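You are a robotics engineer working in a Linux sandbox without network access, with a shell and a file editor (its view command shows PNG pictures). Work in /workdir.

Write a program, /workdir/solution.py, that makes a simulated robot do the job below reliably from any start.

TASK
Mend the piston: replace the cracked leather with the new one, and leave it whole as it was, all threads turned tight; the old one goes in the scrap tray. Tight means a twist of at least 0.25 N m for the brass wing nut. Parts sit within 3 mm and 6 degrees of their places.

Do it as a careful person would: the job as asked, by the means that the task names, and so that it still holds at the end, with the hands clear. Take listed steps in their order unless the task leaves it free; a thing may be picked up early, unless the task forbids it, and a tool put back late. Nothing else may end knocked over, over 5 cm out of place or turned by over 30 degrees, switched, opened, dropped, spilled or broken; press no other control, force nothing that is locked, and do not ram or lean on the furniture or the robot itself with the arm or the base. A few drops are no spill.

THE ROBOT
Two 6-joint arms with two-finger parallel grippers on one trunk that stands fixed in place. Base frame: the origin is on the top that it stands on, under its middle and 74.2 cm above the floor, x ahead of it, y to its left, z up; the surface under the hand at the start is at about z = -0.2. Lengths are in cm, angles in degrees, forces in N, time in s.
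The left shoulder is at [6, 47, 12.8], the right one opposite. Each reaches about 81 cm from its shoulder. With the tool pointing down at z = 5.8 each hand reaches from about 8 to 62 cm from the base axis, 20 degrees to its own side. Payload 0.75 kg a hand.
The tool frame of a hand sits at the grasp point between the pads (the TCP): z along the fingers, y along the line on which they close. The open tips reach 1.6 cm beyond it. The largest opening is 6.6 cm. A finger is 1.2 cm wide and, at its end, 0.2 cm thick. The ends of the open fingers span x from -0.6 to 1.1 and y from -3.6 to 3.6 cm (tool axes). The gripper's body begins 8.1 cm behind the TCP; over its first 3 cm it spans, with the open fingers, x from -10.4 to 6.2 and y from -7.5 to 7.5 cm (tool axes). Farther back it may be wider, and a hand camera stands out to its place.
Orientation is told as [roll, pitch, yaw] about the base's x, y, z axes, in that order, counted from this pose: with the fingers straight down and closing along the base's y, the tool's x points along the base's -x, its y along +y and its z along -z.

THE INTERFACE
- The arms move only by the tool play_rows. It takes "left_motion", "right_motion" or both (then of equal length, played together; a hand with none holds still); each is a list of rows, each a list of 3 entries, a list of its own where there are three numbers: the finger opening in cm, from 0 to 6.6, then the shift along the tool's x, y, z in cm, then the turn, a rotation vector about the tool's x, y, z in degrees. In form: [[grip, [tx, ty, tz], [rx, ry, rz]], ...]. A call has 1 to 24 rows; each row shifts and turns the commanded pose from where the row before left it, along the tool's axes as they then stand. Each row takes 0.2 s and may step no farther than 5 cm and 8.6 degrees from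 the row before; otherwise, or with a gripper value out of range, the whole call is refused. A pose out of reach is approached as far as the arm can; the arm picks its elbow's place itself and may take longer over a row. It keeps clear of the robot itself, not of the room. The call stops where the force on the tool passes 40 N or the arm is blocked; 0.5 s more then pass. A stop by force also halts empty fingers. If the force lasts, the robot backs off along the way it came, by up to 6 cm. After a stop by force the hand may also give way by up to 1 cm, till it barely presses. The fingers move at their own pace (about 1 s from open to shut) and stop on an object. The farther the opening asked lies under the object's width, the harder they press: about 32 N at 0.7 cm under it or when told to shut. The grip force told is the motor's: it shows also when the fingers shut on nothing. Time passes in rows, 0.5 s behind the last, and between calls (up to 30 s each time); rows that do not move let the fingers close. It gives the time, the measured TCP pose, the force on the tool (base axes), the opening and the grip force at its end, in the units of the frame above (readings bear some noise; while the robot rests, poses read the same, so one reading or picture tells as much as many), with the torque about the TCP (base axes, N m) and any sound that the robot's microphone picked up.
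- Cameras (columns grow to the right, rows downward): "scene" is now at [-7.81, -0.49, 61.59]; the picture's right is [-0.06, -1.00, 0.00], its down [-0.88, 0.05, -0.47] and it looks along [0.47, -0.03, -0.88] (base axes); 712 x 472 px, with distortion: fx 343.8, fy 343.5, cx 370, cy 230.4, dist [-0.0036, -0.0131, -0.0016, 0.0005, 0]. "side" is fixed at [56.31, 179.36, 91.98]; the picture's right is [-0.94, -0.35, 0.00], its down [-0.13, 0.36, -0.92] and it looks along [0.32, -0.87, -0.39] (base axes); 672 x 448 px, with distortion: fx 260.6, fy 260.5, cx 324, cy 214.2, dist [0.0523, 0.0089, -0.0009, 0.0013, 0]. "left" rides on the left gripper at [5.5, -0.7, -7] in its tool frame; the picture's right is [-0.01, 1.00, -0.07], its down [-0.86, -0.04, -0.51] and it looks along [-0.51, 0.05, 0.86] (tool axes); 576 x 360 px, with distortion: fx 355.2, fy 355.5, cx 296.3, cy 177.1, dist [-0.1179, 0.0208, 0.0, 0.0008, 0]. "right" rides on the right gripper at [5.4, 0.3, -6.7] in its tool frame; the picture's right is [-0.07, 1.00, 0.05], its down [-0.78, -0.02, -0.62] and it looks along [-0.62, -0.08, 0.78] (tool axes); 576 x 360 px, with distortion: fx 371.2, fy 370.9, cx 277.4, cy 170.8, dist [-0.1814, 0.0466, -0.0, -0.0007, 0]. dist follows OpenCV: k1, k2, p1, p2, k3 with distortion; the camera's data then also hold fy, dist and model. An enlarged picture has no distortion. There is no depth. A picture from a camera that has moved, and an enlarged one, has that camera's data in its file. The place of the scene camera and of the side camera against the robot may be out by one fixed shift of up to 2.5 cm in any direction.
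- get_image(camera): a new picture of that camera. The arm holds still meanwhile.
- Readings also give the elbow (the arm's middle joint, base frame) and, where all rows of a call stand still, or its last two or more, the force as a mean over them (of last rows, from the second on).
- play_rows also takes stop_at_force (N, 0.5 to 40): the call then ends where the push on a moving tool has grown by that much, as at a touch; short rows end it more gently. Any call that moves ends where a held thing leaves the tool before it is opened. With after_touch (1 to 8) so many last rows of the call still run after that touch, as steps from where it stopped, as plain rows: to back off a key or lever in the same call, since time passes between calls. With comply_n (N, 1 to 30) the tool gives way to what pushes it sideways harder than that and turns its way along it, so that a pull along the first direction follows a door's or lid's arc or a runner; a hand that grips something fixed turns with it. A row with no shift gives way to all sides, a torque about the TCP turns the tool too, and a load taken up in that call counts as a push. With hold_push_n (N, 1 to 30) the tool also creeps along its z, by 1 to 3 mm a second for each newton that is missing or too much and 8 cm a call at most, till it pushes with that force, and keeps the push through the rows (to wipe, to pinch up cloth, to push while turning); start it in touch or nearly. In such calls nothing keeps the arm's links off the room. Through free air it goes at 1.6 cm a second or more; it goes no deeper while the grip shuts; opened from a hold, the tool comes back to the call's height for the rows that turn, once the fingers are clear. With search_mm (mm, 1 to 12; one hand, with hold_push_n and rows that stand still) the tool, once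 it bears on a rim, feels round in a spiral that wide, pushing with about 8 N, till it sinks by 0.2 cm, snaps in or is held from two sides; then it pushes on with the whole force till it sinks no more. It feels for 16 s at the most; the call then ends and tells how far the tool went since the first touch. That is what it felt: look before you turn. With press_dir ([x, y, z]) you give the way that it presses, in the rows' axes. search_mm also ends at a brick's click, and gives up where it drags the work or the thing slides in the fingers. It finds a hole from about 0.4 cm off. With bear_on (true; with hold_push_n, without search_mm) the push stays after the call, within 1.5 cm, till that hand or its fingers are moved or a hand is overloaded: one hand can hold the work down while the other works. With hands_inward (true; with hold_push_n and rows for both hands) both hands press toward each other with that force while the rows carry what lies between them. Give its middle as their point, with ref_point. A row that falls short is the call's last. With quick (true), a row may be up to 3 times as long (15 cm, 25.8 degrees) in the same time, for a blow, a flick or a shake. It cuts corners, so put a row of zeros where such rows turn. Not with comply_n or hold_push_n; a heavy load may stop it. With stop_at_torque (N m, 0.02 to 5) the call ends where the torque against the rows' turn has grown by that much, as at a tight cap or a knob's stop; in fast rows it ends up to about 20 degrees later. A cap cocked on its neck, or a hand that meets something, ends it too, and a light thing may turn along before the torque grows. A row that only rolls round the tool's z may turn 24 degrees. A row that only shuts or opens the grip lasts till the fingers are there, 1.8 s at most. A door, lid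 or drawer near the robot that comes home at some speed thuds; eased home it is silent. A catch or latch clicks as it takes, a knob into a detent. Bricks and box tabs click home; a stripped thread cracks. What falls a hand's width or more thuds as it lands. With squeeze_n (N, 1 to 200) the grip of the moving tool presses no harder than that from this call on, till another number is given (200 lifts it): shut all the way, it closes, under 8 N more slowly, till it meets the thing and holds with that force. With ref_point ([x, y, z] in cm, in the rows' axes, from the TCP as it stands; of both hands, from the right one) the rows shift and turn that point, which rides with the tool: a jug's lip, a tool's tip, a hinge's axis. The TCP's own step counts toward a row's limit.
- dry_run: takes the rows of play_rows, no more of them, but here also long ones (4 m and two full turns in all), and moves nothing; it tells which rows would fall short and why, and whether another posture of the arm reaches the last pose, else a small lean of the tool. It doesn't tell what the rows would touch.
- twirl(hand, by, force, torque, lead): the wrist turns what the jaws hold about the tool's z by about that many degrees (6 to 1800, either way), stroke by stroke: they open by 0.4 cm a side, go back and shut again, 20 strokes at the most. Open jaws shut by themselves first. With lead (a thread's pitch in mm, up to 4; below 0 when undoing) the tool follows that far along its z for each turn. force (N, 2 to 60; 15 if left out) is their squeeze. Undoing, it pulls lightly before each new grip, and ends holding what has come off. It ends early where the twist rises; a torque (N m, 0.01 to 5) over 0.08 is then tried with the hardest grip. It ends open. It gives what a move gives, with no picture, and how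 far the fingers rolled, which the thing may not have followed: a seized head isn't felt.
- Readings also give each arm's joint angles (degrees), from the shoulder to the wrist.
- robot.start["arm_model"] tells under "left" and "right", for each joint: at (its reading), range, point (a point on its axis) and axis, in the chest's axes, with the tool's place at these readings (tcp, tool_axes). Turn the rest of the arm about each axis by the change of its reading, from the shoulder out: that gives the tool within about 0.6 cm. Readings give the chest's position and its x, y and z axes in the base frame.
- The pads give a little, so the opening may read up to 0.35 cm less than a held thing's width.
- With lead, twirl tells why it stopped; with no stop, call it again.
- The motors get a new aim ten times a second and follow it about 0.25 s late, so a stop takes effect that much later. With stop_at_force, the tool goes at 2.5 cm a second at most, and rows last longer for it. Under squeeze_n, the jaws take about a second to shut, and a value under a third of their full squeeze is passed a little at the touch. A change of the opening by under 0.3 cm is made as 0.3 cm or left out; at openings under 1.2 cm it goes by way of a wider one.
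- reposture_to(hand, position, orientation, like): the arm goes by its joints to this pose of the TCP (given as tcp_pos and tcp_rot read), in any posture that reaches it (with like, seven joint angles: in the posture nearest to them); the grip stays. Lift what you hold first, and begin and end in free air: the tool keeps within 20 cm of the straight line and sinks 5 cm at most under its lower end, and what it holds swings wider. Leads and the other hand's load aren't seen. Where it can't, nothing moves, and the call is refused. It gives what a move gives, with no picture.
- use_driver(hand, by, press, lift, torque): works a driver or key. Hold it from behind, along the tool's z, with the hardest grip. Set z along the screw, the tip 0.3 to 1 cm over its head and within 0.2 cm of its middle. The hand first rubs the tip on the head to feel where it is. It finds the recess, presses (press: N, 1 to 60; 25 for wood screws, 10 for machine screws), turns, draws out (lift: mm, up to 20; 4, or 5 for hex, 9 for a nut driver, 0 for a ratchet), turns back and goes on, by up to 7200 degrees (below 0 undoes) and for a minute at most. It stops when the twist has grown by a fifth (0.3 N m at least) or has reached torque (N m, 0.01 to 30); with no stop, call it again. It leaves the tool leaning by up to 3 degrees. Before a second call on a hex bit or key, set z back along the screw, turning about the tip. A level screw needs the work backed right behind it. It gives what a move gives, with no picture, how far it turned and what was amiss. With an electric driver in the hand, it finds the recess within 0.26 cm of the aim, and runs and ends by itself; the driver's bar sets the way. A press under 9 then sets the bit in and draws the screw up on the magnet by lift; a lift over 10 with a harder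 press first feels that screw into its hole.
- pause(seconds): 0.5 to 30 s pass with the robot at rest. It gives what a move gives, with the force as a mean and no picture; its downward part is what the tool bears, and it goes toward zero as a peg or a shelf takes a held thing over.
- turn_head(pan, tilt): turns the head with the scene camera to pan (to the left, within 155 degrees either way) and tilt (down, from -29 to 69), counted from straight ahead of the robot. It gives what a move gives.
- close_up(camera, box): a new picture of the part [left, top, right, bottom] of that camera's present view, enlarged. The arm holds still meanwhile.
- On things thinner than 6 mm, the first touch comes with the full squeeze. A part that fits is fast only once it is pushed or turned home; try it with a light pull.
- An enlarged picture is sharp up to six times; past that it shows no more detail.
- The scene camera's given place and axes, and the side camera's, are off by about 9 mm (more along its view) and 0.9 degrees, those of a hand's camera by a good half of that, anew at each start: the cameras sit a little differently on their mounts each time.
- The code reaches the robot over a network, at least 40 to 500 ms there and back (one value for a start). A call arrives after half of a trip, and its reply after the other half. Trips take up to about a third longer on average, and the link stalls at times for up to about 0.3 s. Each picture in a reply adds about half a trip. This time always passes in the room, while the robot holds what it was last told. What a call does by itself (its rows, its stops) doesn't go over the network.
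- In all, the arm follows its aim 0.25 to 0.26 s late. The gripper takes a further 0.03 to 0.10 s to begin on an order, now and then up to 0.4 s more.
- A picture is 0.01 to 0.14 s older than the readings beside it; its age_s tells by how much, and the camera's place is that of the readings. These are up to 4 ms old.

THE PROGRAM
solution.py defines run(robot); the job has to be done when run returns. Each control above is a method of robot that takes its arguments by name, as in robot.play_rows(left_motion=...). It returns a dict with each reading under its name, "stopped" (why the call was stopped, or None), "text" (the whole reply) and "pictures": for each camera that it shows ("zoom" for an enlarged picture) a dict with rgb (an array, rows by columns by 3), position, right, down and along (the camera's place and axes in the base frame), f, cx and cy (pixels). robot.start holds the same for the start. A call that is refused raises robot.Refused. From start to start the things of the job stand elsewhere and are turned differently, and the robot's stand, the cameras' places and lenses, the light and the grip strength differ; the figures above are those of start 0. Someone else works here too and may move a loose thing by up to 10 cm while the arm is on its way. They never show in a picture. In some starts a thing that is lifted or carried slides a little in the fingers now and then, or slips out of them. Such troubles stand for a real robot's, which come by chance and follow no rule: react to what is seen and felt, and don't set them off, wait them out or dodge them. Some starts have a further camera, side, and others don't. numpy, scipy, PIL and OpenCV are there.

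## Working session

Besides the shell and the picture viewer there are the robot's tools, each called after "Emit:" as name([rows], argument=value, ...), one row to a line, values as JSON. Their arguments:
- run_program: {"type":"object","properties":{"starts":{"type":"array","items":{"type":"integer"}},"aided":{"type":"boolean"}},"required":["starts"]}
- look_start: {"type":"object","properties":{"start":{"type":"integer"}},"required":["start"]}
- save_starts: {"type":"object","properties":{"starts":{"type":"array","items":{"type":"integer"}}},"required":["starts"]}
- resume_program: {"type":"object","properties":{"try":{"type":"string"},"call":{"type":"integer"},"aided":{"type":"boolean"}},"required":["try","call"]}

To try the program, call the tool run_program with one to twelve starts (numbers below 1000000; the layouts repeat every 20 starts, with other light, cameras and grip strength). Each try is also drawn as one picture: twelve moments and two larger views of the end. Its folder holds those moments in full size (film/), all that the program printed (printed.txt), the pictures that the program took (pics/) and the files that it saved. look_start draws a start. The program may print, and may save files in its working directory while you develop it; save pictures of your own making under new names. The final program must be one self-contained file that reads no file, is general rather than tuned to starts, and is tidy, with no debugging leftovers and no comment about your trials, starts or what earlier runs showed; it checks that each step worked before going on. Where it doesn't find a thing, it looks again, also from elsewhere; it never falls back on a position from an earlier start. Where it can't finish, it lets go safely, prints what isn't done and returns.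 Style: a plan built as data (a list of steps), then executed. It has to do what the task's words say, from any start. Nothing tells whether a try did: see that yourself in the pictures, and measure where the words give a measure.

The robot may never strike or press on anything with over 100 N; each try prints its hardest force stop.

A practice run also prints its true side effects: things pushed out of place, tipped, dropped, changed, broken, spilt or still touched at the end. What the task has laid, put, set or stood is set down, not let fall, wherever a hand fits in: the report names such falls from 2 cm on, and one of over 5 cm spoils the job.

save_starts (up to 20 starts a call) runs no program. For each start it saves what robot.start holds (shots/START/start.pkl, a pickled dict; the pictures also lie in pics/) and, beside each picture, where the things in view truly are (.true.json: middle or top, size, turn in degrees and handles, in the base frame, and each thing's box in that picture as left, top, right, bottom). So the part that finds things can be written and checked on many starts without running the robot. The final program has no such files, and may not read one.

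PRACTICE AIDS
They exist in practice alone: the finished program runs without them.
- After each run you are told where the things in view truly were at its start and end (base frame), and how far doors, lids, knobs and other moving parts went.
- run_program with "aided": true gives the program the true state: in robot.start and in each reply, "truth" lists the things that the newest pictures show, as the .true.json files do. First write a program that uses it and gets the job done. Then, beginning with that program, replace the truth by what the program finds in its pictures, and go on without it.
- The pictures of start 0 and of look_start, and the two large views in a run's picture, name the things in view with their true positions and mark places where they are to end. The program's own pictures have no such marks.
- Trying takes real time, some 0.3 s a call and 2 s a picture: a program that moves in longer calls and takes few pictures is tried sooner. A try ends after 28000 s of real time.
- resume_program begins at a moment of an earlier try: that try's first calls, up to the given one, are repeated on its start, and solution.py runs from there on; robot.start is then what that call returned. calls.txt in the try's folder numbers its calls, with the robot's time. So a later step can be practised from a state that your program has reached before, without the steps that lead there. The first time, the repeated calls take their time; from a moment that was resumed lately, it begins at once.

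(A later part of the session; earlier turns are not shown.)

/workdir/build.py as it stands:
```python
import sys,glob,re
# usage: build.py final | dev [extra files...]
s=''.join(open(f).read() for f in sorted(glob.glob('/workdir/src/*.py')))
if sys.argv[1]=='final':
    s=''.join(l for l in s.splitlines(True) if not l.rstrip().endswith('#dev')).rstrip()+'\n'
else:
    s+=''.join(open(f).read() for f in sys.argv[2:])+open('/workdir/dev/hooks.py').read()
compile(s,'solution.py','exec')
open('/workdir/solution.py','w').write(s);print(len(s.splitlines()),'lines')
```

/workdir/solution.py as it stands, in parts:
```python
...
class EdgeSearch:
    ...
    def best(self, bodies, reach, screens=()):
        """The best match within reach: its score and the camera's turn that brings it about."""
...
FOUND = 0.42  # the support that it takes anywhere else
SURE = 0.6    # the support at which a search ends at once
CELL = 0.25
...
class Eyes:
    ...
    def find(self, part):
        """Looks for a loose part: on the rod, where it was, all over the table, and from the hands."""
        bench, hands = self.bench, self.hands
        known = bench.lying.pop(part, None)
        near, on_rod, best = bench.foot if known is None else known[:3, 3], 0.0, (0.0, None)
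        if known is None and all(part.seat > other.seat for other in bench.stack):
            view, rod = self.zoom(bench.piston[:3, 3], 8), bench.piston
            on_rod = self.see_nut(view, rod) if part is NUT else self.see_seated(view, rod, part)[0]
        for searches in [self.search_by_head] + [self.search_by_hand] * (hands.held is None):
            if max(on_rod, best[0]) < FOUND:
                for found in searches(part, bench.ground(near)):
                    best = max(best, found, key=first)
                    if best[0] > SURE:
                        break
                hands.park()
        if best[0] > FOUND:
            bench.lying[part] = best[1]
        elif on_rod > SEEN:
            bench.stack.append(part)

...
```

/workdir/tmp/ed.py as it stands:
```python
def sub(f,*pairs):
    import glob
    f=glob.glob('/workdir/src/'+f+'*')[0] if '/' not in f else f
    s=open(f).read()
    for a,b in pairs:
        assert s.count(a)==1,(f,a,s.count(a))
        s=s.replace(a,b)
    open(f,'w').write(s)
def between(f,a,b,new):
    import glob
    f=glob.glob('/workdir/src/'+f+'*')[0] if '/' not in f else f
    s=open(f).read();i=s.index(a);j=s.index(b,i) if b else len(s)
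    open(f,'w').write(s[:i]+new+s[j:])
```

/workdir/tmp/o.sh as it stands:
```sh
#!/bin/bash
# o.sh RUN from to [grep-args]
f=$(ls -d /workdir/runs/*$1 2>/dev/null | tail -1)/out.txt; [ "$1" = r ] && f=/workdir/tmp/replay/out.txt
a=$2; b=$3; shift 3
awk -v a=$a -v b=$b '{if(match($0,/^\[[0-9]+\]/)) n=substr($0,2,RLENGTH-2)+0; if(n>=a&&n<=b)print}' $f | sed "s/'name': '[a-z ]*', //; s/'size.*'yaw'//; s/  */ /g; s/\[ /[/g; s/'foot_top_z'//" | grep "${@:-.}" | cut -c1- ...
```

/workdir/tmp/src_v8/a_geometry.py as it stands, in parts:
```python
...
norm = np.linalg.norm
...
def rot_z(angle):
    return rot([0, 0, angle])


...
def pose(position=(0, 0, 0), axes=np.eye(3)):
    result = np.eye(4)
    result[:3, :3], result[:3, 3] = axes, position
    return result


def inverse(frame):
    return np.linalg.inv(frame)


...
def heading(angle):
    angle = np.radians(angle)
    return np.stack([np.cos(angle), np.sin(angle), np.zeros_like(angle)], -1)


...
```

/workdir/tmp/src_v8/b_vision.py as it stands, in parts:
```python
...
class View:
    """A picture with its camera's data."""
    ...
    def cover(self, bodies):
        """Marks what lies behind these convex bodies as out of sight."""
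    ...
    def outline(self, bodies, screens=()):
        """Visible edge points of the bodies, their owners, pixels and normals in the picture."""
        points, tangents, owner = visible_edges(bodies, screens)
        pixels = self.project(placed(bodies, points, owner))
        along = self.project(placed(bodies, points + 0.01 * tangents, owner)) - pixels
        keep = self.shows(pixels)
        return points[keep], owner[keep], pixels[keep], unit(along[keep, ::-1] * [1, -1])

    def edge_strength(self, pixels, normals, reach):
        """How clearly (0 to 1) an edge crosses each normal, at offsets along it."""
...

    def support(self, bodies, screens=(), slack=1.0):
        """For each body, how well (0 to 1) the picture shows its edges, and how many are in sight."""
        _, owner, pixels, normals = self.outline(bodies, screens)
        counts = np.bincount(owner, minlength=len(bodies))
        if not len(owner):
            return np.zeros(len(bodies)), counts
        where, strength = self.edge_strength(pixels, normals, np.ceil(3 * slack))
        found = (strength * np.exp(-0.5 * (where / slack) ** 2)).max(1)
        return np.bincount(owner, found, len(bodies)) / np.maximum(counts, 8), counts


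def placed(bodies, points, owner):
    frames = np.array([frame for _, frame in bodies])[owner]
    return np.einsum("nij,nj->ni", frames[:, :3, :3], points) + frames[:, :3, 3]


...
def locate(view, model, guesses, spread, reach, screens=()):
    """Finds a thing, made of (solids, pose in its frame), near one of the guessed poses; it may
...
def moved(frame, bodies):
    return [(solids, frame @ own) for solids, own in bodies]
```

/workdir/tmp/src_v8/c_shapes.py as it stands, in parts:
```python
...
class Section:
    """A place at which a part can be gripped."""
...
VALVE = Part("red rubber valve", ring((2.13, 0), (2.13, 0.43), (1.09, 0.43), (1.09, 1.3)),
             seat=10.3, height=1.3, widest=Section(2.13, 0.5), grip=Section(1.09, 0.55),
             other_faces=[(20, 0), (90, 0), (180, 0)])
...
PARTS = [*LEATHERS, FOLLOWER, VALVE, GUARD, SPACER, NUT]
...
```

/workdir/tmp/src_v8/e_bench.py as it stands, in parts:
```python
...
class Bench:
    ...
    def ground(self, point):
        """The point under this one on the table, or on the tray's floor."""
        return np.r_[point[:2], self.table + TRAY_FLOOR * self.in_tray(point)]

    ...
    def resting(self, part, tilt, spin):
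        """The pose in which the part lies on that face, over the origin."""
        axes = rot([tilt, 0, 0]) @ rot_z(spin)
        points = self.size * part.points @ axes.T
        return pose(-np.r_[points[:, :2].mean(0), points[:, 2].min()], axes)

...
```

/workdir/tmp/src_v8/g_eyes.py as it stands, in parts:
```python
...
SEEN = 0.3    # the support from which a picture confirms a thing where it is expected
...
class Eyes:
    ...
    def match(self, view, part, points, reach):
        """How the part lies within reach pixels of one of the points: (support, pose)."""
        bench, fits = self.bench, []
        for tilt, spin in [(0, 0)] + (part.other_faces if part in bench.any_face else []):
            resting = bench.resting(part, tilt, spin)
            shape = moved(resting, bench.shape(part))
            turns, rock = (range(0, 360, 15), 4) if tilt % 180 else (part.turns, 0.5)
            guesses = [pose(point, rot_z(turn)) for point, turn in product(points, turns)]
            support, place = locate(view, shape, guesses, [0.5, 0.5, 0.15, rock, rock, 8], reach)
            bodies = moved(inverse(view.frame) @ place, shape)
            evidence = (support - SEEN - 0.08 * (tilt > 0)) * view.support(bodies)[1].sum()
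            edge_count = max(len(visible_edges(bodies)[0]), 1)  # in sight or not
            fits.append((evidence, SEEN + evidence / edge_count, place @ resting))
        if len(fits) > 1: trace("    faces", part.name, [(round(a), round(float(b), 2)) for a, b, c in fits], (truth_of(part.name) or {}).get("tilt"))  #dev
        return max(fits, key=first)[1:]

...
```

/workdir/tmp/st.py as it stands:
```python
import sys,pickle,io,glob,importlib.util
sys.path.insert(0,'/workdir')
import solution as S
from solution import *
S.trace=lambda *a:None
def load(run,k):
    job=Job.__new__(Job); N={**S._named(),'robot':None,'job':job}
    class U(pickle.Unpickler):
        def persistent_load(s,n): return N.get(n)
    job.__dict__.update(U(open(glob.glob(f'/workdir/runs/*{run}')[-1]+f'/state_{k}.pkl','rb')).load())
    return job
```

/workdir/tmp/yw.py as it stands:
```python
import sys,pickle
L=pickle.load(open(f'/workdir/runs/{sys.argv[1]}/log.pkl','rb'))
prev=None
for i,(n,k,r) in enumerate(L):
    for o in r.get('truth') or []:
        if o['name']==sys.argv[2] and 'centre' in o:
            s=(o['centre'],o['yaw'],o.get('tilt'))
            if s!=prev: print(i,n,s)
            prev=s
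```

```bash
cd /workdir/tmp && cat > e_round.py <<'E'
from ed import *
between('b_','    def support(','\n\ndef placed(','''    def confirms(self, pixels, normals):
        """How well (0 to 1) the picture shows an edge at each of the pixels."""
        if not len(pixels):
            return np.zeros(0)
        where, strength = self.edge_strength(pixels, normals, 3)
        return (strength * np.exp(-0.5 * where ** 2)).max(1)

    def support(self, bodies, screens=()):
        """For each body, how well (0 to 1) the picture shows its edges, and how many are in sight."""
        _, owner, pixels, normals = self.outline(bodies, screens)
        counts = np.bincount(owner, minlength=len(bodies))
        return np.bincount(owner, self.confirms(pixels, normals), len(bodies)) / np.maximum(counts, 8), counts

    def least_support(self, bodies):
        """The support of the bodies' edges in the direction in which it is weakest."""
        _, _, pixels, normals = self.outline(bodies)
        weights = (normals @ heading(np.arange(0.0, 180, 15))[:, :2].T) ** 4
        return (self.confirms(pixels, normals) @ weights / (weights.sum(0) + 1)).min()
''')
E
python e_round.py; cd ..; python build.py dev; cd tmp; cat > rnd.py <<'E'
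from st import *
import re
S.snap=lambda *a,**k:None
rows=[]
runs=sorted(glob.glob('/workdir/runs/060_*')+glob.glob('/workdir/runs/05[1-5]_*'))[int(sys.argv[1])::2]
for d in runs:
    L=pickle.load(open(d+'/log.pkl','rb')); k=sorted(int(f.split('_')[-1][:-4]) for f in glob.glob(d+'/state_*'))[-1]
    job=load(d.split('/')[-1],k); bench=job.bench; n=0
    for m in re.finditer(r'\[(\d+)\]   search (.*?) (0\.\d+) \[(.*?)\] (\[.*?\]|None) tilt (\S+)',open(d+'/out.txt').read()):
        i=int(m[1]); su=float(m[3])
        if su<0.4 or m[5]=='None' or L[i][0]!='close_up': continue
        p=np.array(m[4].split(),float); true=norm((p-eval(m[5]))[:2])<3; tilt=float(m[6])
        if true and tilt<10:
            n+=1
            if n>8: continue
        part=[q for q in PARTS if q.name==m[2]][0]
        v=View(L[i][2]['pictures']['zoom'],job.eyes.correction); v.cover([b for nm,b in bench.standing.items() if nm=='tray'])
        t,s=min([(0,0)]+part.other_faces,key=lambda f:abs(f[0]-tilt))
        shape=moved(bench.resting(part,t,s),bench.shape(part)); turns,rock=(range(0,360,15),4) if t%180 else (part.turns,.5)
        su2,pl=locate(v,shape,[pose(bench.ground(p),rot_z(a)) for a in turns],[.5,.5,.15,rock,rock,8],40)
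        rows.append((true,part.name,t,su,su2,v.least_support(moved(inverse(v.frame)@pl,shape)),d[-8:],i))
pickle.dump(rows,open(f'rnd{sys.argv[1]}.pkl','wb'))
E
python rnd.py 0 & python rnd.py 1; wait; python - <<'E'
import pickle,numpy as np,collections
R=pickle.load(open('rnd0.pkl','rb'))+pickle.load(open('rnd1.pkl','rb'))
D=collections.defaultdict(list)
for r in R: D[r[:3]].append(r[4:6])
for k,v in sorted(D.items()):
    v=np.array(v); print(bool(k[0]),k[1:],len(v),'su',np.percentile(v[:,0],[0,50,100]).round(2),'least',np.percentile(v[:,1],[0,50,100]).round(2),'diff',np.percentile(v[:,0]-v[:,1],[50,100]).round(2))
E
cd ..; for d in runs/055_* runs/060_* runs/049_*; do awk '/STEP .* mount red/{f=1} /STEP .* mount steel/{f=0} f&&/gripped/{g=$0} f&&/enter 0.6/{n++} END{sub(/.*valve/,"",g); print n, g}' $d/out.txt; done | sort -n | cut -c1-50 | paste - - 
```

```text
2081 lines
False ('new leather', 86) 15 su [0.3  0.65 0.75] least [0.01 0.06 0.47] diff [0.5  0.71]
False ('red rubber valve', 90) 1 su [0.55 0.55 0.55] least [0.01 0.01 0.01] diff [0.54 0.54]
True ('brass follower', 0) 4 su [0.74 0.76 0.76] least [0.69 0.71 0.73] diff [0.05 0.06]
True ('brass wing nut', 0) 12 su [0.63 0.69 0.74] least [0.55 0.64 0.69] diff [0.06 0.12]
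True ('brass wing nut', 85) 3 su [0.62 0.63 0.64] least [0.54 0.58 0.59] diff [0.05 0.08]
True ('brass wing nut', 124) 50 su [0.6  0.69 0.71] least [0.46 0.59 0.63] diff [0.1  0.15]
True ('cracked leather', 0) 69 su [0.55 0.62 0.68] least [0.49 0.57 0.66] diff [0.04 0.11]
True ('new leather', 0) 30 su [0.61 0.8  0.88] least [0.55 0.76 0.85] diff [0.04 0.1 ]
True ('new leather', 20) 1 su [0.9 0.9 0.9] least [0.79 0.79 0.79] diff [0.1 0.1]
True ('red rubber valve', 0) 10 su [0.68 0.73 0.77] least [0.61 0.69 0.71] diff [0.05 0.09]
True ('red rubber valve', 180) 2 su [0.67 0.68 0.7 ] least [0.62 0.63 0.64] diff [0.05 0.06]
True ('steel valve guard', 0) 10 su [0.73 0.81 0.89] least [0.67 0.77 0.85] diff [0.05 0.09]
True ('steel valve guard', 180) 1 su [0.7 0.7 0.7] least [0.64 0.64 0.64] diff [0.05 0.05]
True ('white spacer', 0) 11 su [0.74 0.83 0.87] least [0.6  0.78 0.84] diff [0.05 0.14]
 	1  0.927 [0.03 0.11 0.5 ] 3.8
1  0.928 [0.09 0.04 0.52] 1.5	1  0.94 [ 0.03 -0.01  0.47] 5.3
1  0.94 [-0.06 -0.02  0.56] 1.8	1  0.941 [-0.03  0.13  0.53] 1.1
1  0.951 [ 0.11 -0.08  0.53] 1.8	1  0.954 [ 0.05 -0.    0.57] 1.7
1  0.954 [0.   0.02 0.59] 3.5	1  0.955 [ 0.05 -0.1   0.57] 2.2
1  0.958 [-0.05 -0.06  0.6 ] 5.6	1  0.958 [-0.07 -0.07  0.58] 2.3
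1  0.967 [-0.05  0.01  0.52] 0.5	1  0.97 [-0.   -0.04  0.54] 1.6
1  0.979 [-0.06 -0.05  0.54] 1.8	1  0.982 [0.03 0.02 0.51] 1.0
1  0.984 [ 0.07 -0.04  0.47] 1.1	1  0.984 [0.06 0.05 0.59] 0.9
1  0.986 [0.01 0.04 0.61] 2.5	1  0.997 [ 0.04 -0.04  0.6 ] 1.7
1  1.003 [ 0.03 -0.01  0.5 ] 1.4	1  1.003 [ 0.06 -0.    0.61] 1.9
1  1.003 [0.   0.01 0.58] 2.1	1  1.004 [-0.05 -0.08  0.56] 1.5
1  1.004 [0.07 0.04 0.63] 1.2	1  1.009 [ 0.03 -0.06  0.62] 0.9
1  1.01 [-0.01  0.05  0.62] 1.7	1  1.02 [ 0.1  -0.08  0.49] 0.7
1  1.039 [ 0.07 -0.03  0.57] 1.3	2  0.911 [ 0.06 -0.06  0.53] 1.5
2  0.95 [0.05 0.   0.5 ] 0.7	2  0.986 [-0.02 -0.11  0.61] 1.8
3  0.952 [ 0.08 -0.03  0.4 ] 1.2	3  0.963 [0.08 0.01 0.49] 1.3
4  0.856 [-0.01  0.    0.53] 2.8	6  0.966 [ 0.01 -0.02  0.45] 0.9
```

```bash
cd /workdir/tmp && python - <<'E'
import pickle
R=pickle.load(open('rnd0.pkl','rb'))+pickle.load(open('rnd1.pkl','rb'))
print([(r[6],r[7],round(r[3],2),round(float(r[4]),2),round(float(r[5]),2)) for r in R if not r[0] and r[5]>0.12])
from ed import *
sub('g_',('''            evidence = (support - SEEN''','''            support = min(support, view.least_support(bodies) + 0.15)  # a straight line is not enough
            evidence = (support - SEEN'''))
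sub('c_',('grip=Section(1.09, 0.55)','grip=Section(1.09, 0.63)'))
E
cd ..; bash tmp/o.sh 060_start209 152 200 -E 'gripped|lifted|STOPPED|TROUBLE|on rod|clinging|hold|grasp' | cut -c1-130; python tmp/yw.py 060_start209 "brass follower" | head -12; echo; bash tmp/o.sh 055_start107 170 228 -E 'gripped|lifted|STOPPED|TROUBLE|on rod|clinging|hold|grasp' | cut -c1-130
```

```text
[('start275', 29, 0.44, 0.51, 0.47), ('start101', 33, 0.54, 0.5, 0.32), ('start101', 183, 0.6, 0.68, 0.31), ('_start99', 29, 0.47, 0.3, 0.23), ('start261', 33, 0.43, 0.5, 0.38), ('start261', 37, 0.42, 0.75, 0.36), ('start261', 223, 0.64, 0.72, 0.32)]
[158] gripped brass follower 1.854 [0.09 0.01 1.71] 18.9
[159] STOPPED play_rows stopped in row 7 (right hand): the held thing left the tool; the commanded pose is now the measured one
[159] lifted [0.15 -0.03 12.38] w 1.09 F [0.6, 1.4, -2.3] T 0.0 spin 2 t 341.6
[159] TROUBLE the brass follower is not in the fingers
[167] on rod brass follower 0.645 [-0.03 0.07 0.08 -0.31 -0.06 3.37] -81.0
[171] grasp right 0 0.0 6.39
[177] gripped brass follower 1.807 [-0.02 -0.02 1.6 ] 19.3
[178] STOPPED play_rows stopped in row 10 (right hand): the held thing left the tool; the commanded pose is now the measured one
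[178] lifted [0.02 0.01 13.74] w 1.12 F [0.2, -0.6, -2.7] T 0.0 spin 2 t 378.6
[178] TROUBLE the brass follower is not in the fingers
[186] on rod brass follower 0.633 [0. 0.12 0.07 -0.42 -0.07 8.96] -75.0
[190] grasp right 0 0.0 6.39
[195] gripped brass follower 1.807 [0.05 -0.04 1.61] 19.7
[196] lifted [0.04 -0. 18.38] w 3.49 F [-3.4, -6.3, -4.5] T -0.01 spin 2 t 416.2
[198] hold 0.669 [0.01 -0. -0.22 0.51 1.09 8.13] 0.999 tips in part [0.01 -0.01 1.82] tilt 1.275 0 1
[198] clinging 0.176 [25.3, -1.0, 8.0]
[200] hold 0.678 [0. 0. -0.01 0.08 0.01 0.11] 0.999 tips in part [0.01 -0.01 1.83] tilt 0.201 2 1
0 start ([25.3, -0.9, 8.8], -84.0, 0)
159 play_rows ([25.3, -1.0, 8.8], -81.0, 0)
176 play_rows ([25.3, -0.9, 8.8], -80.0, 0)
177 play_rows ([25.3, -1.0, 8.8], -76.0, 0)
178 play_rows ([25.3, -0.9, 8.8], -75.0, 0)
194 play_rows ([25.3, -0.9, 8.8], -76.0, 0)
196 play_rows ([25.3, -1.0, 17.2], -76.0, 0)
197 play_rows ([8.0, -22.4, 4.8], -58.0, 0)
199 play_rows ([7.9, -22.5, 4.9], -58.0, 2)
201 play_rows ([8.0, -22.4, 1.1], -58.0, 0)
250 play_rows ([8.9, -22.5, 1.1], -62.0, 0)
265 play_rows ([8.9, -22.5, 1.1], -59.0, 0)

[173] gripped brass follower 1.879 [-0.03 0.03 1.49] 19.2
[174] lifted [0.02 0.04 17.88] w 3.54 F [-0.5, 1.8, -4.6] T 0.06 spin 3 t 400.8
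[176] hold 0.71 [-0.05 -0. -0.18 0.58 0.17 -0.35] 0.999 tips in part [0.03 0.01 1.66] tilt 0.674 1 1
[176] clinging 0.183 [24.1, 3.1, 7.1]
[178] hold 0.719 [0. 0. 0. 0.07 -0.06 -0. ] 0.999 tips in part [0.03 0.01 1.66] tilt 0.053 1 1
[179] STOPPED play_rows stopped in row 9 (left hand): the held thing left the tool; the commanded pose is now the measured one
[179] TROUBLE the brass follower is not in the fingers
[191] grasp left 0 0.0 0.0
[195] gripped brass follower 1.858 [-0.01 -0.02 1.64] 20.1
[198] hold 0.701 [-0.01 0.02 -0.05 0.38 0.31 -0.33] 0.999 tips in part [-0. -0.03 1.69] tilt 0.603 1 1
[198] clinging 0.185 [24.1, 3.1, 7.1]
[200] hold 0.697 [-0. 0. 0. -0. 0.06 -0.07] 0.999 tips in part [-0. -0.03 1.69] tilt 0.193 1 1
[201] STOPPED play_rows stopped in row 10 (left hand): the force on the tool changed by as much as was asked; the commanded pose n
[202] STOPPED play_rows stopped in row 3 (left hand): the force on the tool changed by as much as was asked; the commanded pose no
[202] TROUBLE the brass follower is not in the fingers
[214] grasp left 0 0.0 0.0
[218] gripped brass follower 1.842 [-0.08 0.01 1.56] 19.8
[221] hold 0.688 [0.06 0.04 -0.07 0.42 0.06 -4.15] 0.999 tips in part [-0.11 -0.08 1.62] tilt 0.671 1 1
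[221] clinging 0.159 [24.1, 3.1, 7.1]
[223] hold 0.697 [-0. 0. 0. 0.04 0.03 -0.04] 0.999 tips in part [-0.11 -0.08 1.62] tilt 0.201 1 1
[224] STOPPED play_rows stopped in row 11 (left hand): the force on the tool changed by as much as was asked; the commanded pose n
[228] grasp right 0 0.0 13.776
```

```bash
cd /workdir/tmp && grep -n "least_support\|1.09, 0.63" ../src/*.py | cut -c1-100; python - <<'E'
from ed import *
sub('g_',('''SURE = 0.6    # the''','''SURE = 0.54   # the'''),
('''            if max(on_rod, best[0]) < FOUND:
''','''            if on_rod < FOUND and best[0] < SURE:
'''))
E
cd ..; python build.py final; awk 'length>110' solution.py; python tmp/unused.py; python build.py dev
```

```text
../src/b_vision.py:95:    def least_support(self, bodies):
../src/c_shapes.py:83:             seat=10.3, height=1.3, widest=Section(2.13, 0.5), grip=Section(1.
../src/g_eyes.py:269:            support = min(support, view.least_support(bodies) + 0.15)  # a stra
1981 lines
                axes = hands.choose_grasp(part, (low, high), *stations, azimuths=flats if part is NUT else None)
unused def run
unused local edges eye
undefined set()
2082 lines
```

Emit:
run_program(starts=[109,110,111,112,113,114,115,116,121,125,126,141], aided=true)

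```text
start 109: the program ran to its end; ended at 766 s after 366 calls; force stops 0; side effects: none; picture: runs/061_start109/film.png
truly, at the start (base frame, cm): new leather middle [26.2, 18.2, 0.7], turned -103.0 degrees; brass follower middle [25.3, -0.9, 8.8], turned -84.0 degrees; red rubber valve middle [25.3, -0.9, 10.6], turned -84.0 degrees; steel valve guard middle [25.3, -0.9, 11.9], turned -84.0 degrees; white spacer middle [25.3, -0.9, 13.1], turned -84.0 degrees; brass wing nut middle [25.3, -0.9, 14.9], turned -84.0 degrees; cracked leather middle [25.3, -0.9, 8.0], turned -84.0 degrees; scrap tray top [29.2, -21.0, 0.3], turned -78.0 degrees; scrap tray middle [29.2, -21.0, 1.2], turned -78.0 degrees; piston leaflet middle [53.7, 15.2, 12.8], turned -70.0 degrees
truly, at the end (base frame, cm): new leather middle [25.4, -0.9, 8.0], turned -116.0 degrees; brass follower middle [25.2, -0.9, 8.8], turned -84.0 degrees; red rubber valve middle [25.3, -0.9, 10.6], turned -77.0 degrees; steel valve guard middle [25.3, -0.9, 11.9], turned -78.0 degrees; white spacer middle [25.3, -0.9, 13.1], turned -82.0 degrees; brass wing nut middle [25.3, -0.9, 14.9], turned 83.0 degrees; cracked leather middle [28.7, -20.5, 1.1], turned -102.0 degrees; scrap tray top [29.2, -21.0, 0.3], turned -78.0 degrees; scrap tray middle [29.2, -21.0, 1.2], turned -78.0 degrees; piston leaflet middle [53.7, 15.2, 12.8], turned -70.0 degrees
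The piston is mended.

start 110: the program ran to its end; ended at 798 s after 363 calls; force stops 0; side effects: none; picture: runs/061_start110/film.png
truly, at the start (base frame, cm): new leather middle [19.6, 4.0, 0.0], turned -173.0 degrees; brass follower middle [30.6, 6.0, 8.6], turned -94.0 degrees; red rubber valve middle [30.6, 6.0, 10.5], turned -94.0 degrees; steel valve guard middle [30.6, 6.0, 11.9], turned -94.0 degrees; white spacer middle [30.6, 6.0, 13.2], turned -94.0 degrees; brass wing nut middle [30.6, 6.0, 15.0], turned -94.0 degrees; cracked leather middle [30.6, 6.0, 7.8], turned -94.0 degrees; scrap tray top [29.4, -17.0, -0.4], turned -84.0 degrees; scrap tray middle [29.4, -17.0, 0.6], turned -84.0 degrees; piston leaflet middle [50.7, 14.9, 12.4], turned -105.0 degrees
truly, at the end (base frame, cm): new leather middle [30.6, 6.0, 7.8], turned -160.0 degrees; brass follower middle [30.6, 6.0, 8.6], turned -94.0 degrees; red rubber valve middle [30.6, 6.0, 10.5], turned -96.0 degrees; steel valve guard middle [30.6, 6.0, 11.9], turned -96.0 degrees; white spacer middle [30.6, 6.1, 13.2], turned -95.0 degrees; brass wing nut middle [30.6, 6.0, 15.0], turned -37.0 degrees; cracked leather middle [29.0, -16.5, 0.4], turned -107.0 degrees; scrap tray top [29.4, -17.0, -0.4], turned -84.0 degrees; scrap tray middle [29.4, -17.0, 0.6], turned -84.0 degrees; piston leaflet middle [50.7, 14.9, 12.4], turned -105.0 degrees
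The piston is mended.

start 111: the program ran to its end; ended at 734 s after 359 calls; force stops 0; side effects: none; picture: runs/061_start111/film.png
truly, at the start (base frame, cm): new leather middle [11.5, 11.5, 0.1], turned -171.0 degrees; brass follower middle [18.1, -6.0, 9.0], turned -96.0 degrees; red rubber valve middle [18.1, -6.0, 11.0], turned -96.0 degrees; steel valve guard middle [18.1, -6.0, 12.4], turned -96.0 degrees; white spacer middle [18.1, -6.0, 13.8], turned -96.0 degrees; brass wing nut middle [18.1, -6.0, 15.7], turned -96.0 degrees; cracked leather middle [18.1, -6.0, 8.1], turned -96.0 degrees; scrap tray top [16.2, -29.3, -0.4], turned -109.0 degrees; scrap tray middle [16.2, -29.3, 0.5], turned -109.0 degrees
truly, at the end (base frame, cm): new leather middle [18.1, -5.9, 8.1], turned 179.0 degrees; brass follower middle [18.1, -6.0, 9.0], turned -96.0 degrees; red rubber valve middle [18.1, -5.9, 11.0], turned -102.0 degrees; steel valve guard middle [18.1, -6.0, 12.4], turned -106.0 degrees; white spacer middle [18.1, -6.0, 13.8], turned -98.0 degrees; brass wing nut middle [18.1, -6.0, 15.7], turned -96.0 degrees; cracked leather middle [16.1, -28.4, 0.5], turned -136.0 degrees; scrap tray top [16.2, -29.3, -0.4], turned -109.0 degrees; scrap tray middle [16.2, -29.3, 0.5], turned -109.0 degrees; piston leaflet middle [38.7, 0.7, 11.7], turned -98.0 degrees
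The piston is mended.

start 112: the program ran to its end; ended at 882 s after 388 calls; force stops 0; side effects: none; picture: runs/061_start112/film.png
truly, at the start (base frame, cm): new leather middle [18.1, -12.4, -0.1], turned 129.0 degrees; brass follower middle [25.9, -1.7, 8.6], turned -83.0 degrees; red rubber valve middle [25.9, -1.7, 10.6], turned -83.0 degrees; steel valve guard middle [25.9, -1.7, 12.0], turned -83.0 degrees; white spacer middle [25.9, -1.7, 13.3], turned -83.0 degrees; brass wing nut middle [25.9, -1.7, 15.2], turned -83.0 degrees; cracked leather middle [25.9, -1.7, 7.8], turned -83.0 degrees; scrap tray top [27.4, -24.9, -0.5], turned -73.0 degrees; scrap tray middle [27.4, -24.9, 0.5], turned -73.0 degrees; piston leaflet middle [52.4, -5.0, 13.4], turned -89.0 degrees
truly, at the end (base frame, cm): new leather middle [26.0, -1.6, 7.8], turned 125.0 degrees; brass follower middle [26.0, -1.7, 8.6], turned -83.0 degrees; red rubber valve middle [26.0, -1.7, 10.6], turned -78.0 degrees; steel valve guard middle [26.0, -1.7, 12.0], turned -79.0 degrees; white spacer middle [25.9, -1.7, 13.3], turned -81.0 degrees; brass wing nut middle [25.9, -1.7, 15.2], turned 33.0 degrees; cracked leather middle [27.2, -24.4, 0.3], turned -102.0 degrees; scrap tray top [27.4, -24.9, -0.5], turned -73.0 degrees; scrap tray middle [27.4, -24.9, 0.5], turned -73.0 degrees; piston leaflet middle [52.4, -5.0, 13.4], turned -89.0 degrees
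put on the spacer: the white spacer is not where it was
The piston is mended.

start 113: the program ran to its end; ended at 766 s after 393 calls; force stops 0; side effects: none; picture: runs/061_start113/film.png
truly, at the start (base frame, cm): new leather middle [23.3, 0.3, 0.5], turned -141.0 degrees; brass follower middle [18.8, 8.3, 8.9], turned -85.0 degrees; red rubber valve middle [18.8, 8.3, 10.8], turned -85.0 degrees; steel valve guard middle [18.8, 8.3, 12.2], turned -85.0 degrees; white spacer middle [18.8, 8.3, 13.5], turned -85.0 degrees; brass wing nut middle [18.8, 8.3, 15.3], turned -85.0 degrees; cracked leather middle [18.8, 8.3, 8.1], turned -85.0 degrees; scrap tray top [22.8, -12.8, 0.1], turned -95.0 degrees; scrap tray middle [22.8, -12.8, 1.1], turned -95.0 degrees; piston leaflet middle [47.0, -0.1, 13.5], turned -72.0 degrees
truly, at the end (base frame, cm): new leather middle [18.8, 8.3, 8.1], turned -144.0 degrees; brass follower middle [18.8, 8.4, 8.9], turned -82.0 degrees; red rubber valve middle [18.8, 8.3, 10.8], turned -83.0 degrees; steel valve guard middle [18.8, 8.4, 12.2], turned -73.0 degrees; white spacer middle [18.8, 8.4, 13.5], turned -84.0 degrees; brass wing nut middle [18.8, 8.3, 15.3], turned 46.0 degrees; cracked leather middle [22.7, -12.6, 0.9], turned -87.0 degrees; scrap tray top [22.8, -12.8, 0.1], turned -95.0 degrees; scrap tray middle [22.8, -12.8, 1.1], turned -95.0 degrees; piston leaflet middle [47.0, -0.1, 13.5], turned -72.0 degrees
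put on the follower: the brass follower is not where it was
The piston is mended.

start 114: the program ran to its end; ended at 1025 s after 461 calls; force stops 0; side effects: none; picture: runs/061_start114/film.png
truly, at the start (base frame, cm): new leather middle [12.9, 17.6, 0.7], turned 142.0 degrees; brass follower middle [27.5, 3.0, 9.7], turned -91.0 degrees; red rubber valve middle [27.5, 3.0, 11.6], turned -91.0 degrees; steel valve guard middle [27.5, 3.0, 13.1], turned -91.0 degrees; white spacer middle [27.5, 3.0, 14.5], turned -91.0 degrees; brass wing nut middle [27.5, 3.0, 16.4], turned -91.0 degrees; cracked leather middle [27.5, 3.0, 8.8], turned -91.0 degrees; scrap tray top [28.3, -17.1, 0.2], turned -80.0 degrees; piston leaflet middle [53.9, -4.3, 12.4], turned -91.0 degrees; scrap tray middle [28.3, -17.1, 1.3], turned -80.0 degrees
truly, at the end (base frame, cm): new leather middle [27.6, 3.0, 8.8], turned 159.0 degrees; brass follower middle [27.6, 3.0, 9.7], turned -91.0 degrees; red rubber valve middle [27.5, 2.9, 11.7], turned -99.0 degrees; steel valve guard middle [27.5, 2.9, 13.1], turned -99.0 degrees; white spacer middle [27.5, 3.1, 14.5], turned -94.0 degrees; brass wing nut middle [27.5, 3.0, 16.4], turned -14.0 degrees; cracked leather middle [28.4, -16.7, 1.1], turned -105.0 degrees; scrap tray top [28.3, -17.1, 0.2], turned -80.0 degrees; scrap tray middle [28.3, -17.1, 1.3], turned -80.0 degrees
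put on the follower: stopped in row 16 (left hand): the held thing left the tool; the commanded pose is now the measured one
put on the rubber valve: the red rubber valve is not where it was
The piston is mended.

start 115: the program ran to its end; ended at 696 s after 348 calls; force stops 0; side effects: none; picture: runs/061_start115/film.png
truly, at the start (base frame, cm): new leather middle [11.6, 23.3, 0.3], turned -178.0 degrees; brass follower middle [29.4, 5.1, 8.1], turned -83.0 degrees; red rubber valve middle [29.4, 5.1, 9.9], turned -83.0 degrees; steel valve guard middle [29.4, 5.1, 11.1], turned -83.0 degrees; white spacer middle [29.4, 5.1, 12.3], turned -83.0 degrees; brass wing nut middle [29.4, 5.1, 14.0], turned -83.0 degrees; cracked leather middle [29.4, 5.1, 7.4], turned -83.0 degrees; scrap tray top [32.8, -16.9, 0.0], turned -85.0 degrees; scrap tray middle [32.8, -16.9, 1.1], turned -85.0 degrees; piston leaflet middle [56.0, 3.5, 13.0], turned -73.0 degrees
truly, at the end (base frame, cm): new leather middle [29.4, 5.1, 7.4], turned -165.0 degrees; brass follower middle [29.4, 5.2, 8.1], turned -84.0 degrees; red rubber valve middle [29.5, 5.1, 9.9], turned -90.0 degrees; steel valve guard middle [29.5, 5.1, 11.1], turned -87.0 degrees; white spacer middle [29.5, 5.2, 12.3], turned -85.0 degrees; brass wing nut middle [29.4, 5.1, 14.0], turned 48.0 degrees; cracked leather middle [32.0, -16.5, 0.8], turned -109.0 degrees; scrap tray top [32.8, -16.9, 0.0], turned -85.0 degrees; scrap tray middle [32.8, -16.9, 1.1], turned -85.0 degrees
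The piston is mended.

start 116: the program ran to its end; ended at 806 s after 404 calls; force stops 0; side effects: none; picture: runs/061_start116/film.png
truly, at the start (base frame, cm): new leather middle [34.3, -2.2, 0.6], turned 25.0 degrees; brass follower middle [24.4, 8.4, 8.5], turned -85.0 degrees; red rubber valve middle [24.4, 8.4, 10.3], turned -85.0 degrees; steel valve guard middle [24.4, 8.4, 11.6], turned -85.0 degrees; white spacer middle [24.4, 8.4, 12.7], turned -85.0 degrees; brass wing nut middle [24.4, 8.4, 14.5], turned -85.0 degrees; cracked leather middle [24.4, 8.4, 7.8], turned -85.0 degrees; scrap tray top [27.8, -12.1, 0.2], turned -67.0 degrees; scrap tray middle [27.8, -12.1, 1.2], turned -67.0 degrees; piston leaflet middle [52.0, 2.7, 13.9], turned -89.0 degrees
truly, at the end (base frame, cm): new leather middle [24.5, 8.4, 7.8], turned 51.0 degrees; brass follower middle [24.4, 8.5, 8.5], turned -86.0 degrees; red rubber valve middle [24.5, 8.4, 10.3], turned -86.0 degrees; steel valve guard middle [24.4, 8.4, 11.6], turned -101.0 degrees; white spacer middle [24.4, 8.5, 12.8], turned -85.0 degrees; brass wing nut middle [24.4, 8.4, 14.5], turned 88.0 degrees; cracked leather middle [27.7, -12.0, 1.0], turned -89.0 degrees; scrap tray top [27.8, -12.1, 0.2], turned -67.0 degrees; scrap tray middle [27.8, -12.1, 1.2], turned -67.0 degrees
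take off the follower: stopped in row 18 (left hand): the held thing left the tool; the commanded pose is now the measured one
The piston is mended.

start 121: the program ran to its end; ended at 794 s after 339 calls; force stops 0; side effects: none; picture: runs/061_start121/film.png
truly, at the start (base frame, cm): new leather middle [44.2, 0.8, 0.8], turned 174.0 degrees; brass follower middle [31.6, 0.1, 9.7], turned -92.0 degrees; red rubber valve middle [31.6, 0.1, 11.6], turned -92.0 degrees; steel valve guard middle [31.6, 0.1, 13.1], turned -92.0 degrees; white spacer middle [31.6, 0.1, 14.4], turned -92.0 degrees; brass wing nut middle [31.6, 0.1, 16.4], turned -92.0 degrees; cracked leather middle [31.6, 0.1, 8.8], turned -92.0 degrees; scrap tray top [30.3, -24.1, 0.3], turned -93.0 degrees; scrap tray middle [30.3, -24.1, 1.4], turned -93.0 degrees
truly, at the end (base frame, cm): new leather middle [31.6, 0.2, 8.8], turned -176.0 degrees; brass follower middle [31.6, 0.1, 9.7], turned -91.0 degrees; red rubber valve middle [31.6, 0.2, 11.7], turned -82.0 degrees; steel valve guard middle [31.5, 0.1, 13.1], turned -91.0 degrees; white spacer middle [31.5, 0.1, 14.4], turned -92.0 degrees; brass wing nut middle [31.6, 0.1, 16.4], turned -93.0 degrees; cracked leather middle [29.7, -23.5, 1.2], turned -124.0 degrees; scrap tray top [30.3, -24.1, 0.3], turned -93.0 degrees; scrap tray middle [30.3, -24.1, 1.4], turned -93.0 degrees
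take off the rubber valve: stopped in row 16 (right hand): the held thing left the tool; the commanded pose is now the measured one
The piston is mended.

start 125: the program ran to its end; ended at 803 s after 405 calls; force stops 0; side effects: none; picture: runs/061_start125/film.png
truly, at the start (base frame, cm): new leather middle [17.7, -1.2, 0.8], turned 180.0 degrees; brass follower middle [25.1, -2.0, 9.4], turned -93.0 degrees; red rubber valve middle [25.1, -2.0, 11.3], turned -93.0 degrees; steel valve guard middle [25.1, -2.0, 12.7], turned -93.0 degrees; white spacer middle [25.1, -2.0, 14.0], turned -93.0 degrees; brass wing nut middle [25.1, -2.0, 15.8], turned -93.0 degrees; cracked leather middle [25.1, -2.0, 8.6], turned -93.0 degrees; scrap tray top [26.1, -22.2, 0.4], turned -101.0 degrees; scrap tray middle [26.1, -22.2, 1.3], turned -101.0 degrees; piston leaflet middle [56.3, 5.5, 14.3], turned -103.0 degrees
truly, at the end (base frame, cm): new leather middle [25.2, -2.0, 8.6], turned -144.0 degrees; brass follower middle [25.1, -2.0, 9.4], turned -92.0 degrees; red rubber valve middle [25.1, -2.1, 11.3], turned -92.0 degrees; steel valve guard middle [25.1, -2.0, 12.7], turned -92.0 degrees; white spacer middle [25.1, -2.0, 14.0], turned -133.0 degrees; brass wing nut middle [25.1, -2.0, 15.8], turned 91.0 degrees; cracked leather middle [26.2, -22.0, 1.2], turned -124.0 degrees; scrap tray top [26.1, -22.2, 0.4], turned -101.0 degrees; scrap tray middle [26.1, -22.2, 1.3], turned -101.0 degrees
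put on the spacer: the white spacer is not where it was
The piston is mended.

start 126: the program ran to its end; ended at 728 s after 381 calls; force stops 0; side effects: none; picture: runs/061_start126/film.png
truly, at the start (base frame, cm): new leather middle [37.6, -0.3, 0.3], turned -121.0 degrees; brass follower middle [24.9, -4.7, 9.1], turned -95.0 degrees; red rubber valve middle [24.9, -4.7, 11.0], turned -95.0 degrees; steel valve guard middle [24.9, -4.7, 12.4], turned -95.0 degrees; white spacer middle [24.9, -4.7, 13.7], turned -95.0 degrees; brass wing nut middle [24.9, -4.7, 15.6], turned -95.0 degrees; cracked leather middle [24.9, -4.7, 8.2], turned -95.0 degrees; scrap tray top [14.0, 3.7, -0.1], turned 175.0 degrees; piston leaflet middle [52.9, -17.2, 13.8], turned -94.0 degrees; scrap tray middle [14.0, 3.7, 0.9], turned 175.0 degrees
truly, at the end (base frame, cm): new leather middle [25.0, -4.6, 8.2], turned -111.0 degrees; brass follower middle [25.0, -4.7, 9.1], turned -95.0 degrees; red rubber valve middle [25.0, -4.7, 11.0], turned -94.0 degrees; steel valve guard middle [25.0, -4.7, 12.4], turned -95.0 degrees; white spacer middle [24.9, -4.7, 13.7], turned -96.0 degrees; brass wing nut middle [24.9, -4.7, 15.6], turned 61.0 degrees; cracked leather middle [14.2, 3.5, 0.7], turned -83.0 degrees; scrap tray top [14.0, 3.7, -0.1], turned 175.0 degrees; scrap tray middle [14.0, 3.7, 0.9], turned 175.0 degrees; piston leaflet middle [52.9, -17.2, 13.8], turned -94.0 degrees
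The piston is mended.

start 141: the program ran to its end; ended at 898 s after 361 calls; force stops 0; side effects: none; picture: runs/061_start141/film.png
truly, at the start (base frame, cm): new leather middle [44.2, 0.8, 0.8], turned 174.0 degrees; brass follower middle [31.6, 0.1, 9.7], turned -92.0 degrees; red rubber valve middle [31.6, 0.1, 11.6], turned -92.0 degrees; steel valve guard middle [31.6, 0.1, 13.1], turned -92.0 degrees; white spacer middle [31.6, 0.1, 14.4], turned -92.0 degrees; brass wing nut middle [31.6, 0.1, 16.4], turned -92.0 degrees; cracked leather middle [31.6, 0.1, 8.8], turned -92.0 degrees; scrap tray top [30.3, -24.1, 0.3], turned -93.0 degrees; scrap tray middle [30.3, -24.1, 1.4], turned -93.0 degrees
truly, at the end (base frame, cm): new leather middle [31.6, 0.2, 8.8], turned -174.0 degrees; brass follower middle [31.6, 0.1, 9.7], turned -92.0 degrees; red rubber valve middle [31.6, 0.1, 11.7], turned -82.0 degrees; steel valve guard middle [31.6, 0.1, 13.1], turned -92.0 degrees; white spacer middle [31.5, 0.2, 14.4], turned -91.0 degrees; brass wing nut middle [31.6, 0.1, 16.4], turned -80.0 degrees; cracked leather middle [30.2, -23.3, 1.2], turned -114.0 degrees; scrap tray top [30.3, -24.1, 0.3], turned -93.0 degrees; scrap tray middle [30.3, -24.1, 1.4], turned -93.0 degrees
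The piston is mended.
```

```bash
cd /workdir && grep -n "azimuths=flats if part is NUT" src/i_job.py && cat build.py && wc -l src/*.py
```

```text
68:                axes = hands.choose_grasp(part, (low, high), *stations, azimuths=flats if part is NUT else None)
import sys,glob,re
# usage: build.py final | dev [extra files...]
s=''.join(open(f).read() for f in sorted(glob.glob('/workdir/src/*.py')))
if sys.argv[1]=='final':
    s=''.join(l for l in s.splitlines(True) if not l.rstrip().endswith('#dev')).rstrip()+'\n'
else:
    s+=''.join(open(f).read() for f in sys.argv[2:])+open('/workdir/dev/hooks.py').read()
compile(s,'solution.py','exec')
open('/workdir/solution.py','w').write(s);print(len(s.splitlines()),'lines')
  232 src/a_geometry.py
  210 src/b_vision.py
  143 src/c_shapes.py
  251 src/d_arm.py
  100 src/e_bench.py
  195 src/f_hands.py
  341 src/g_eyes.py
  145 src/h_nut.py
  401 src/i_job.py
 2018 total
```

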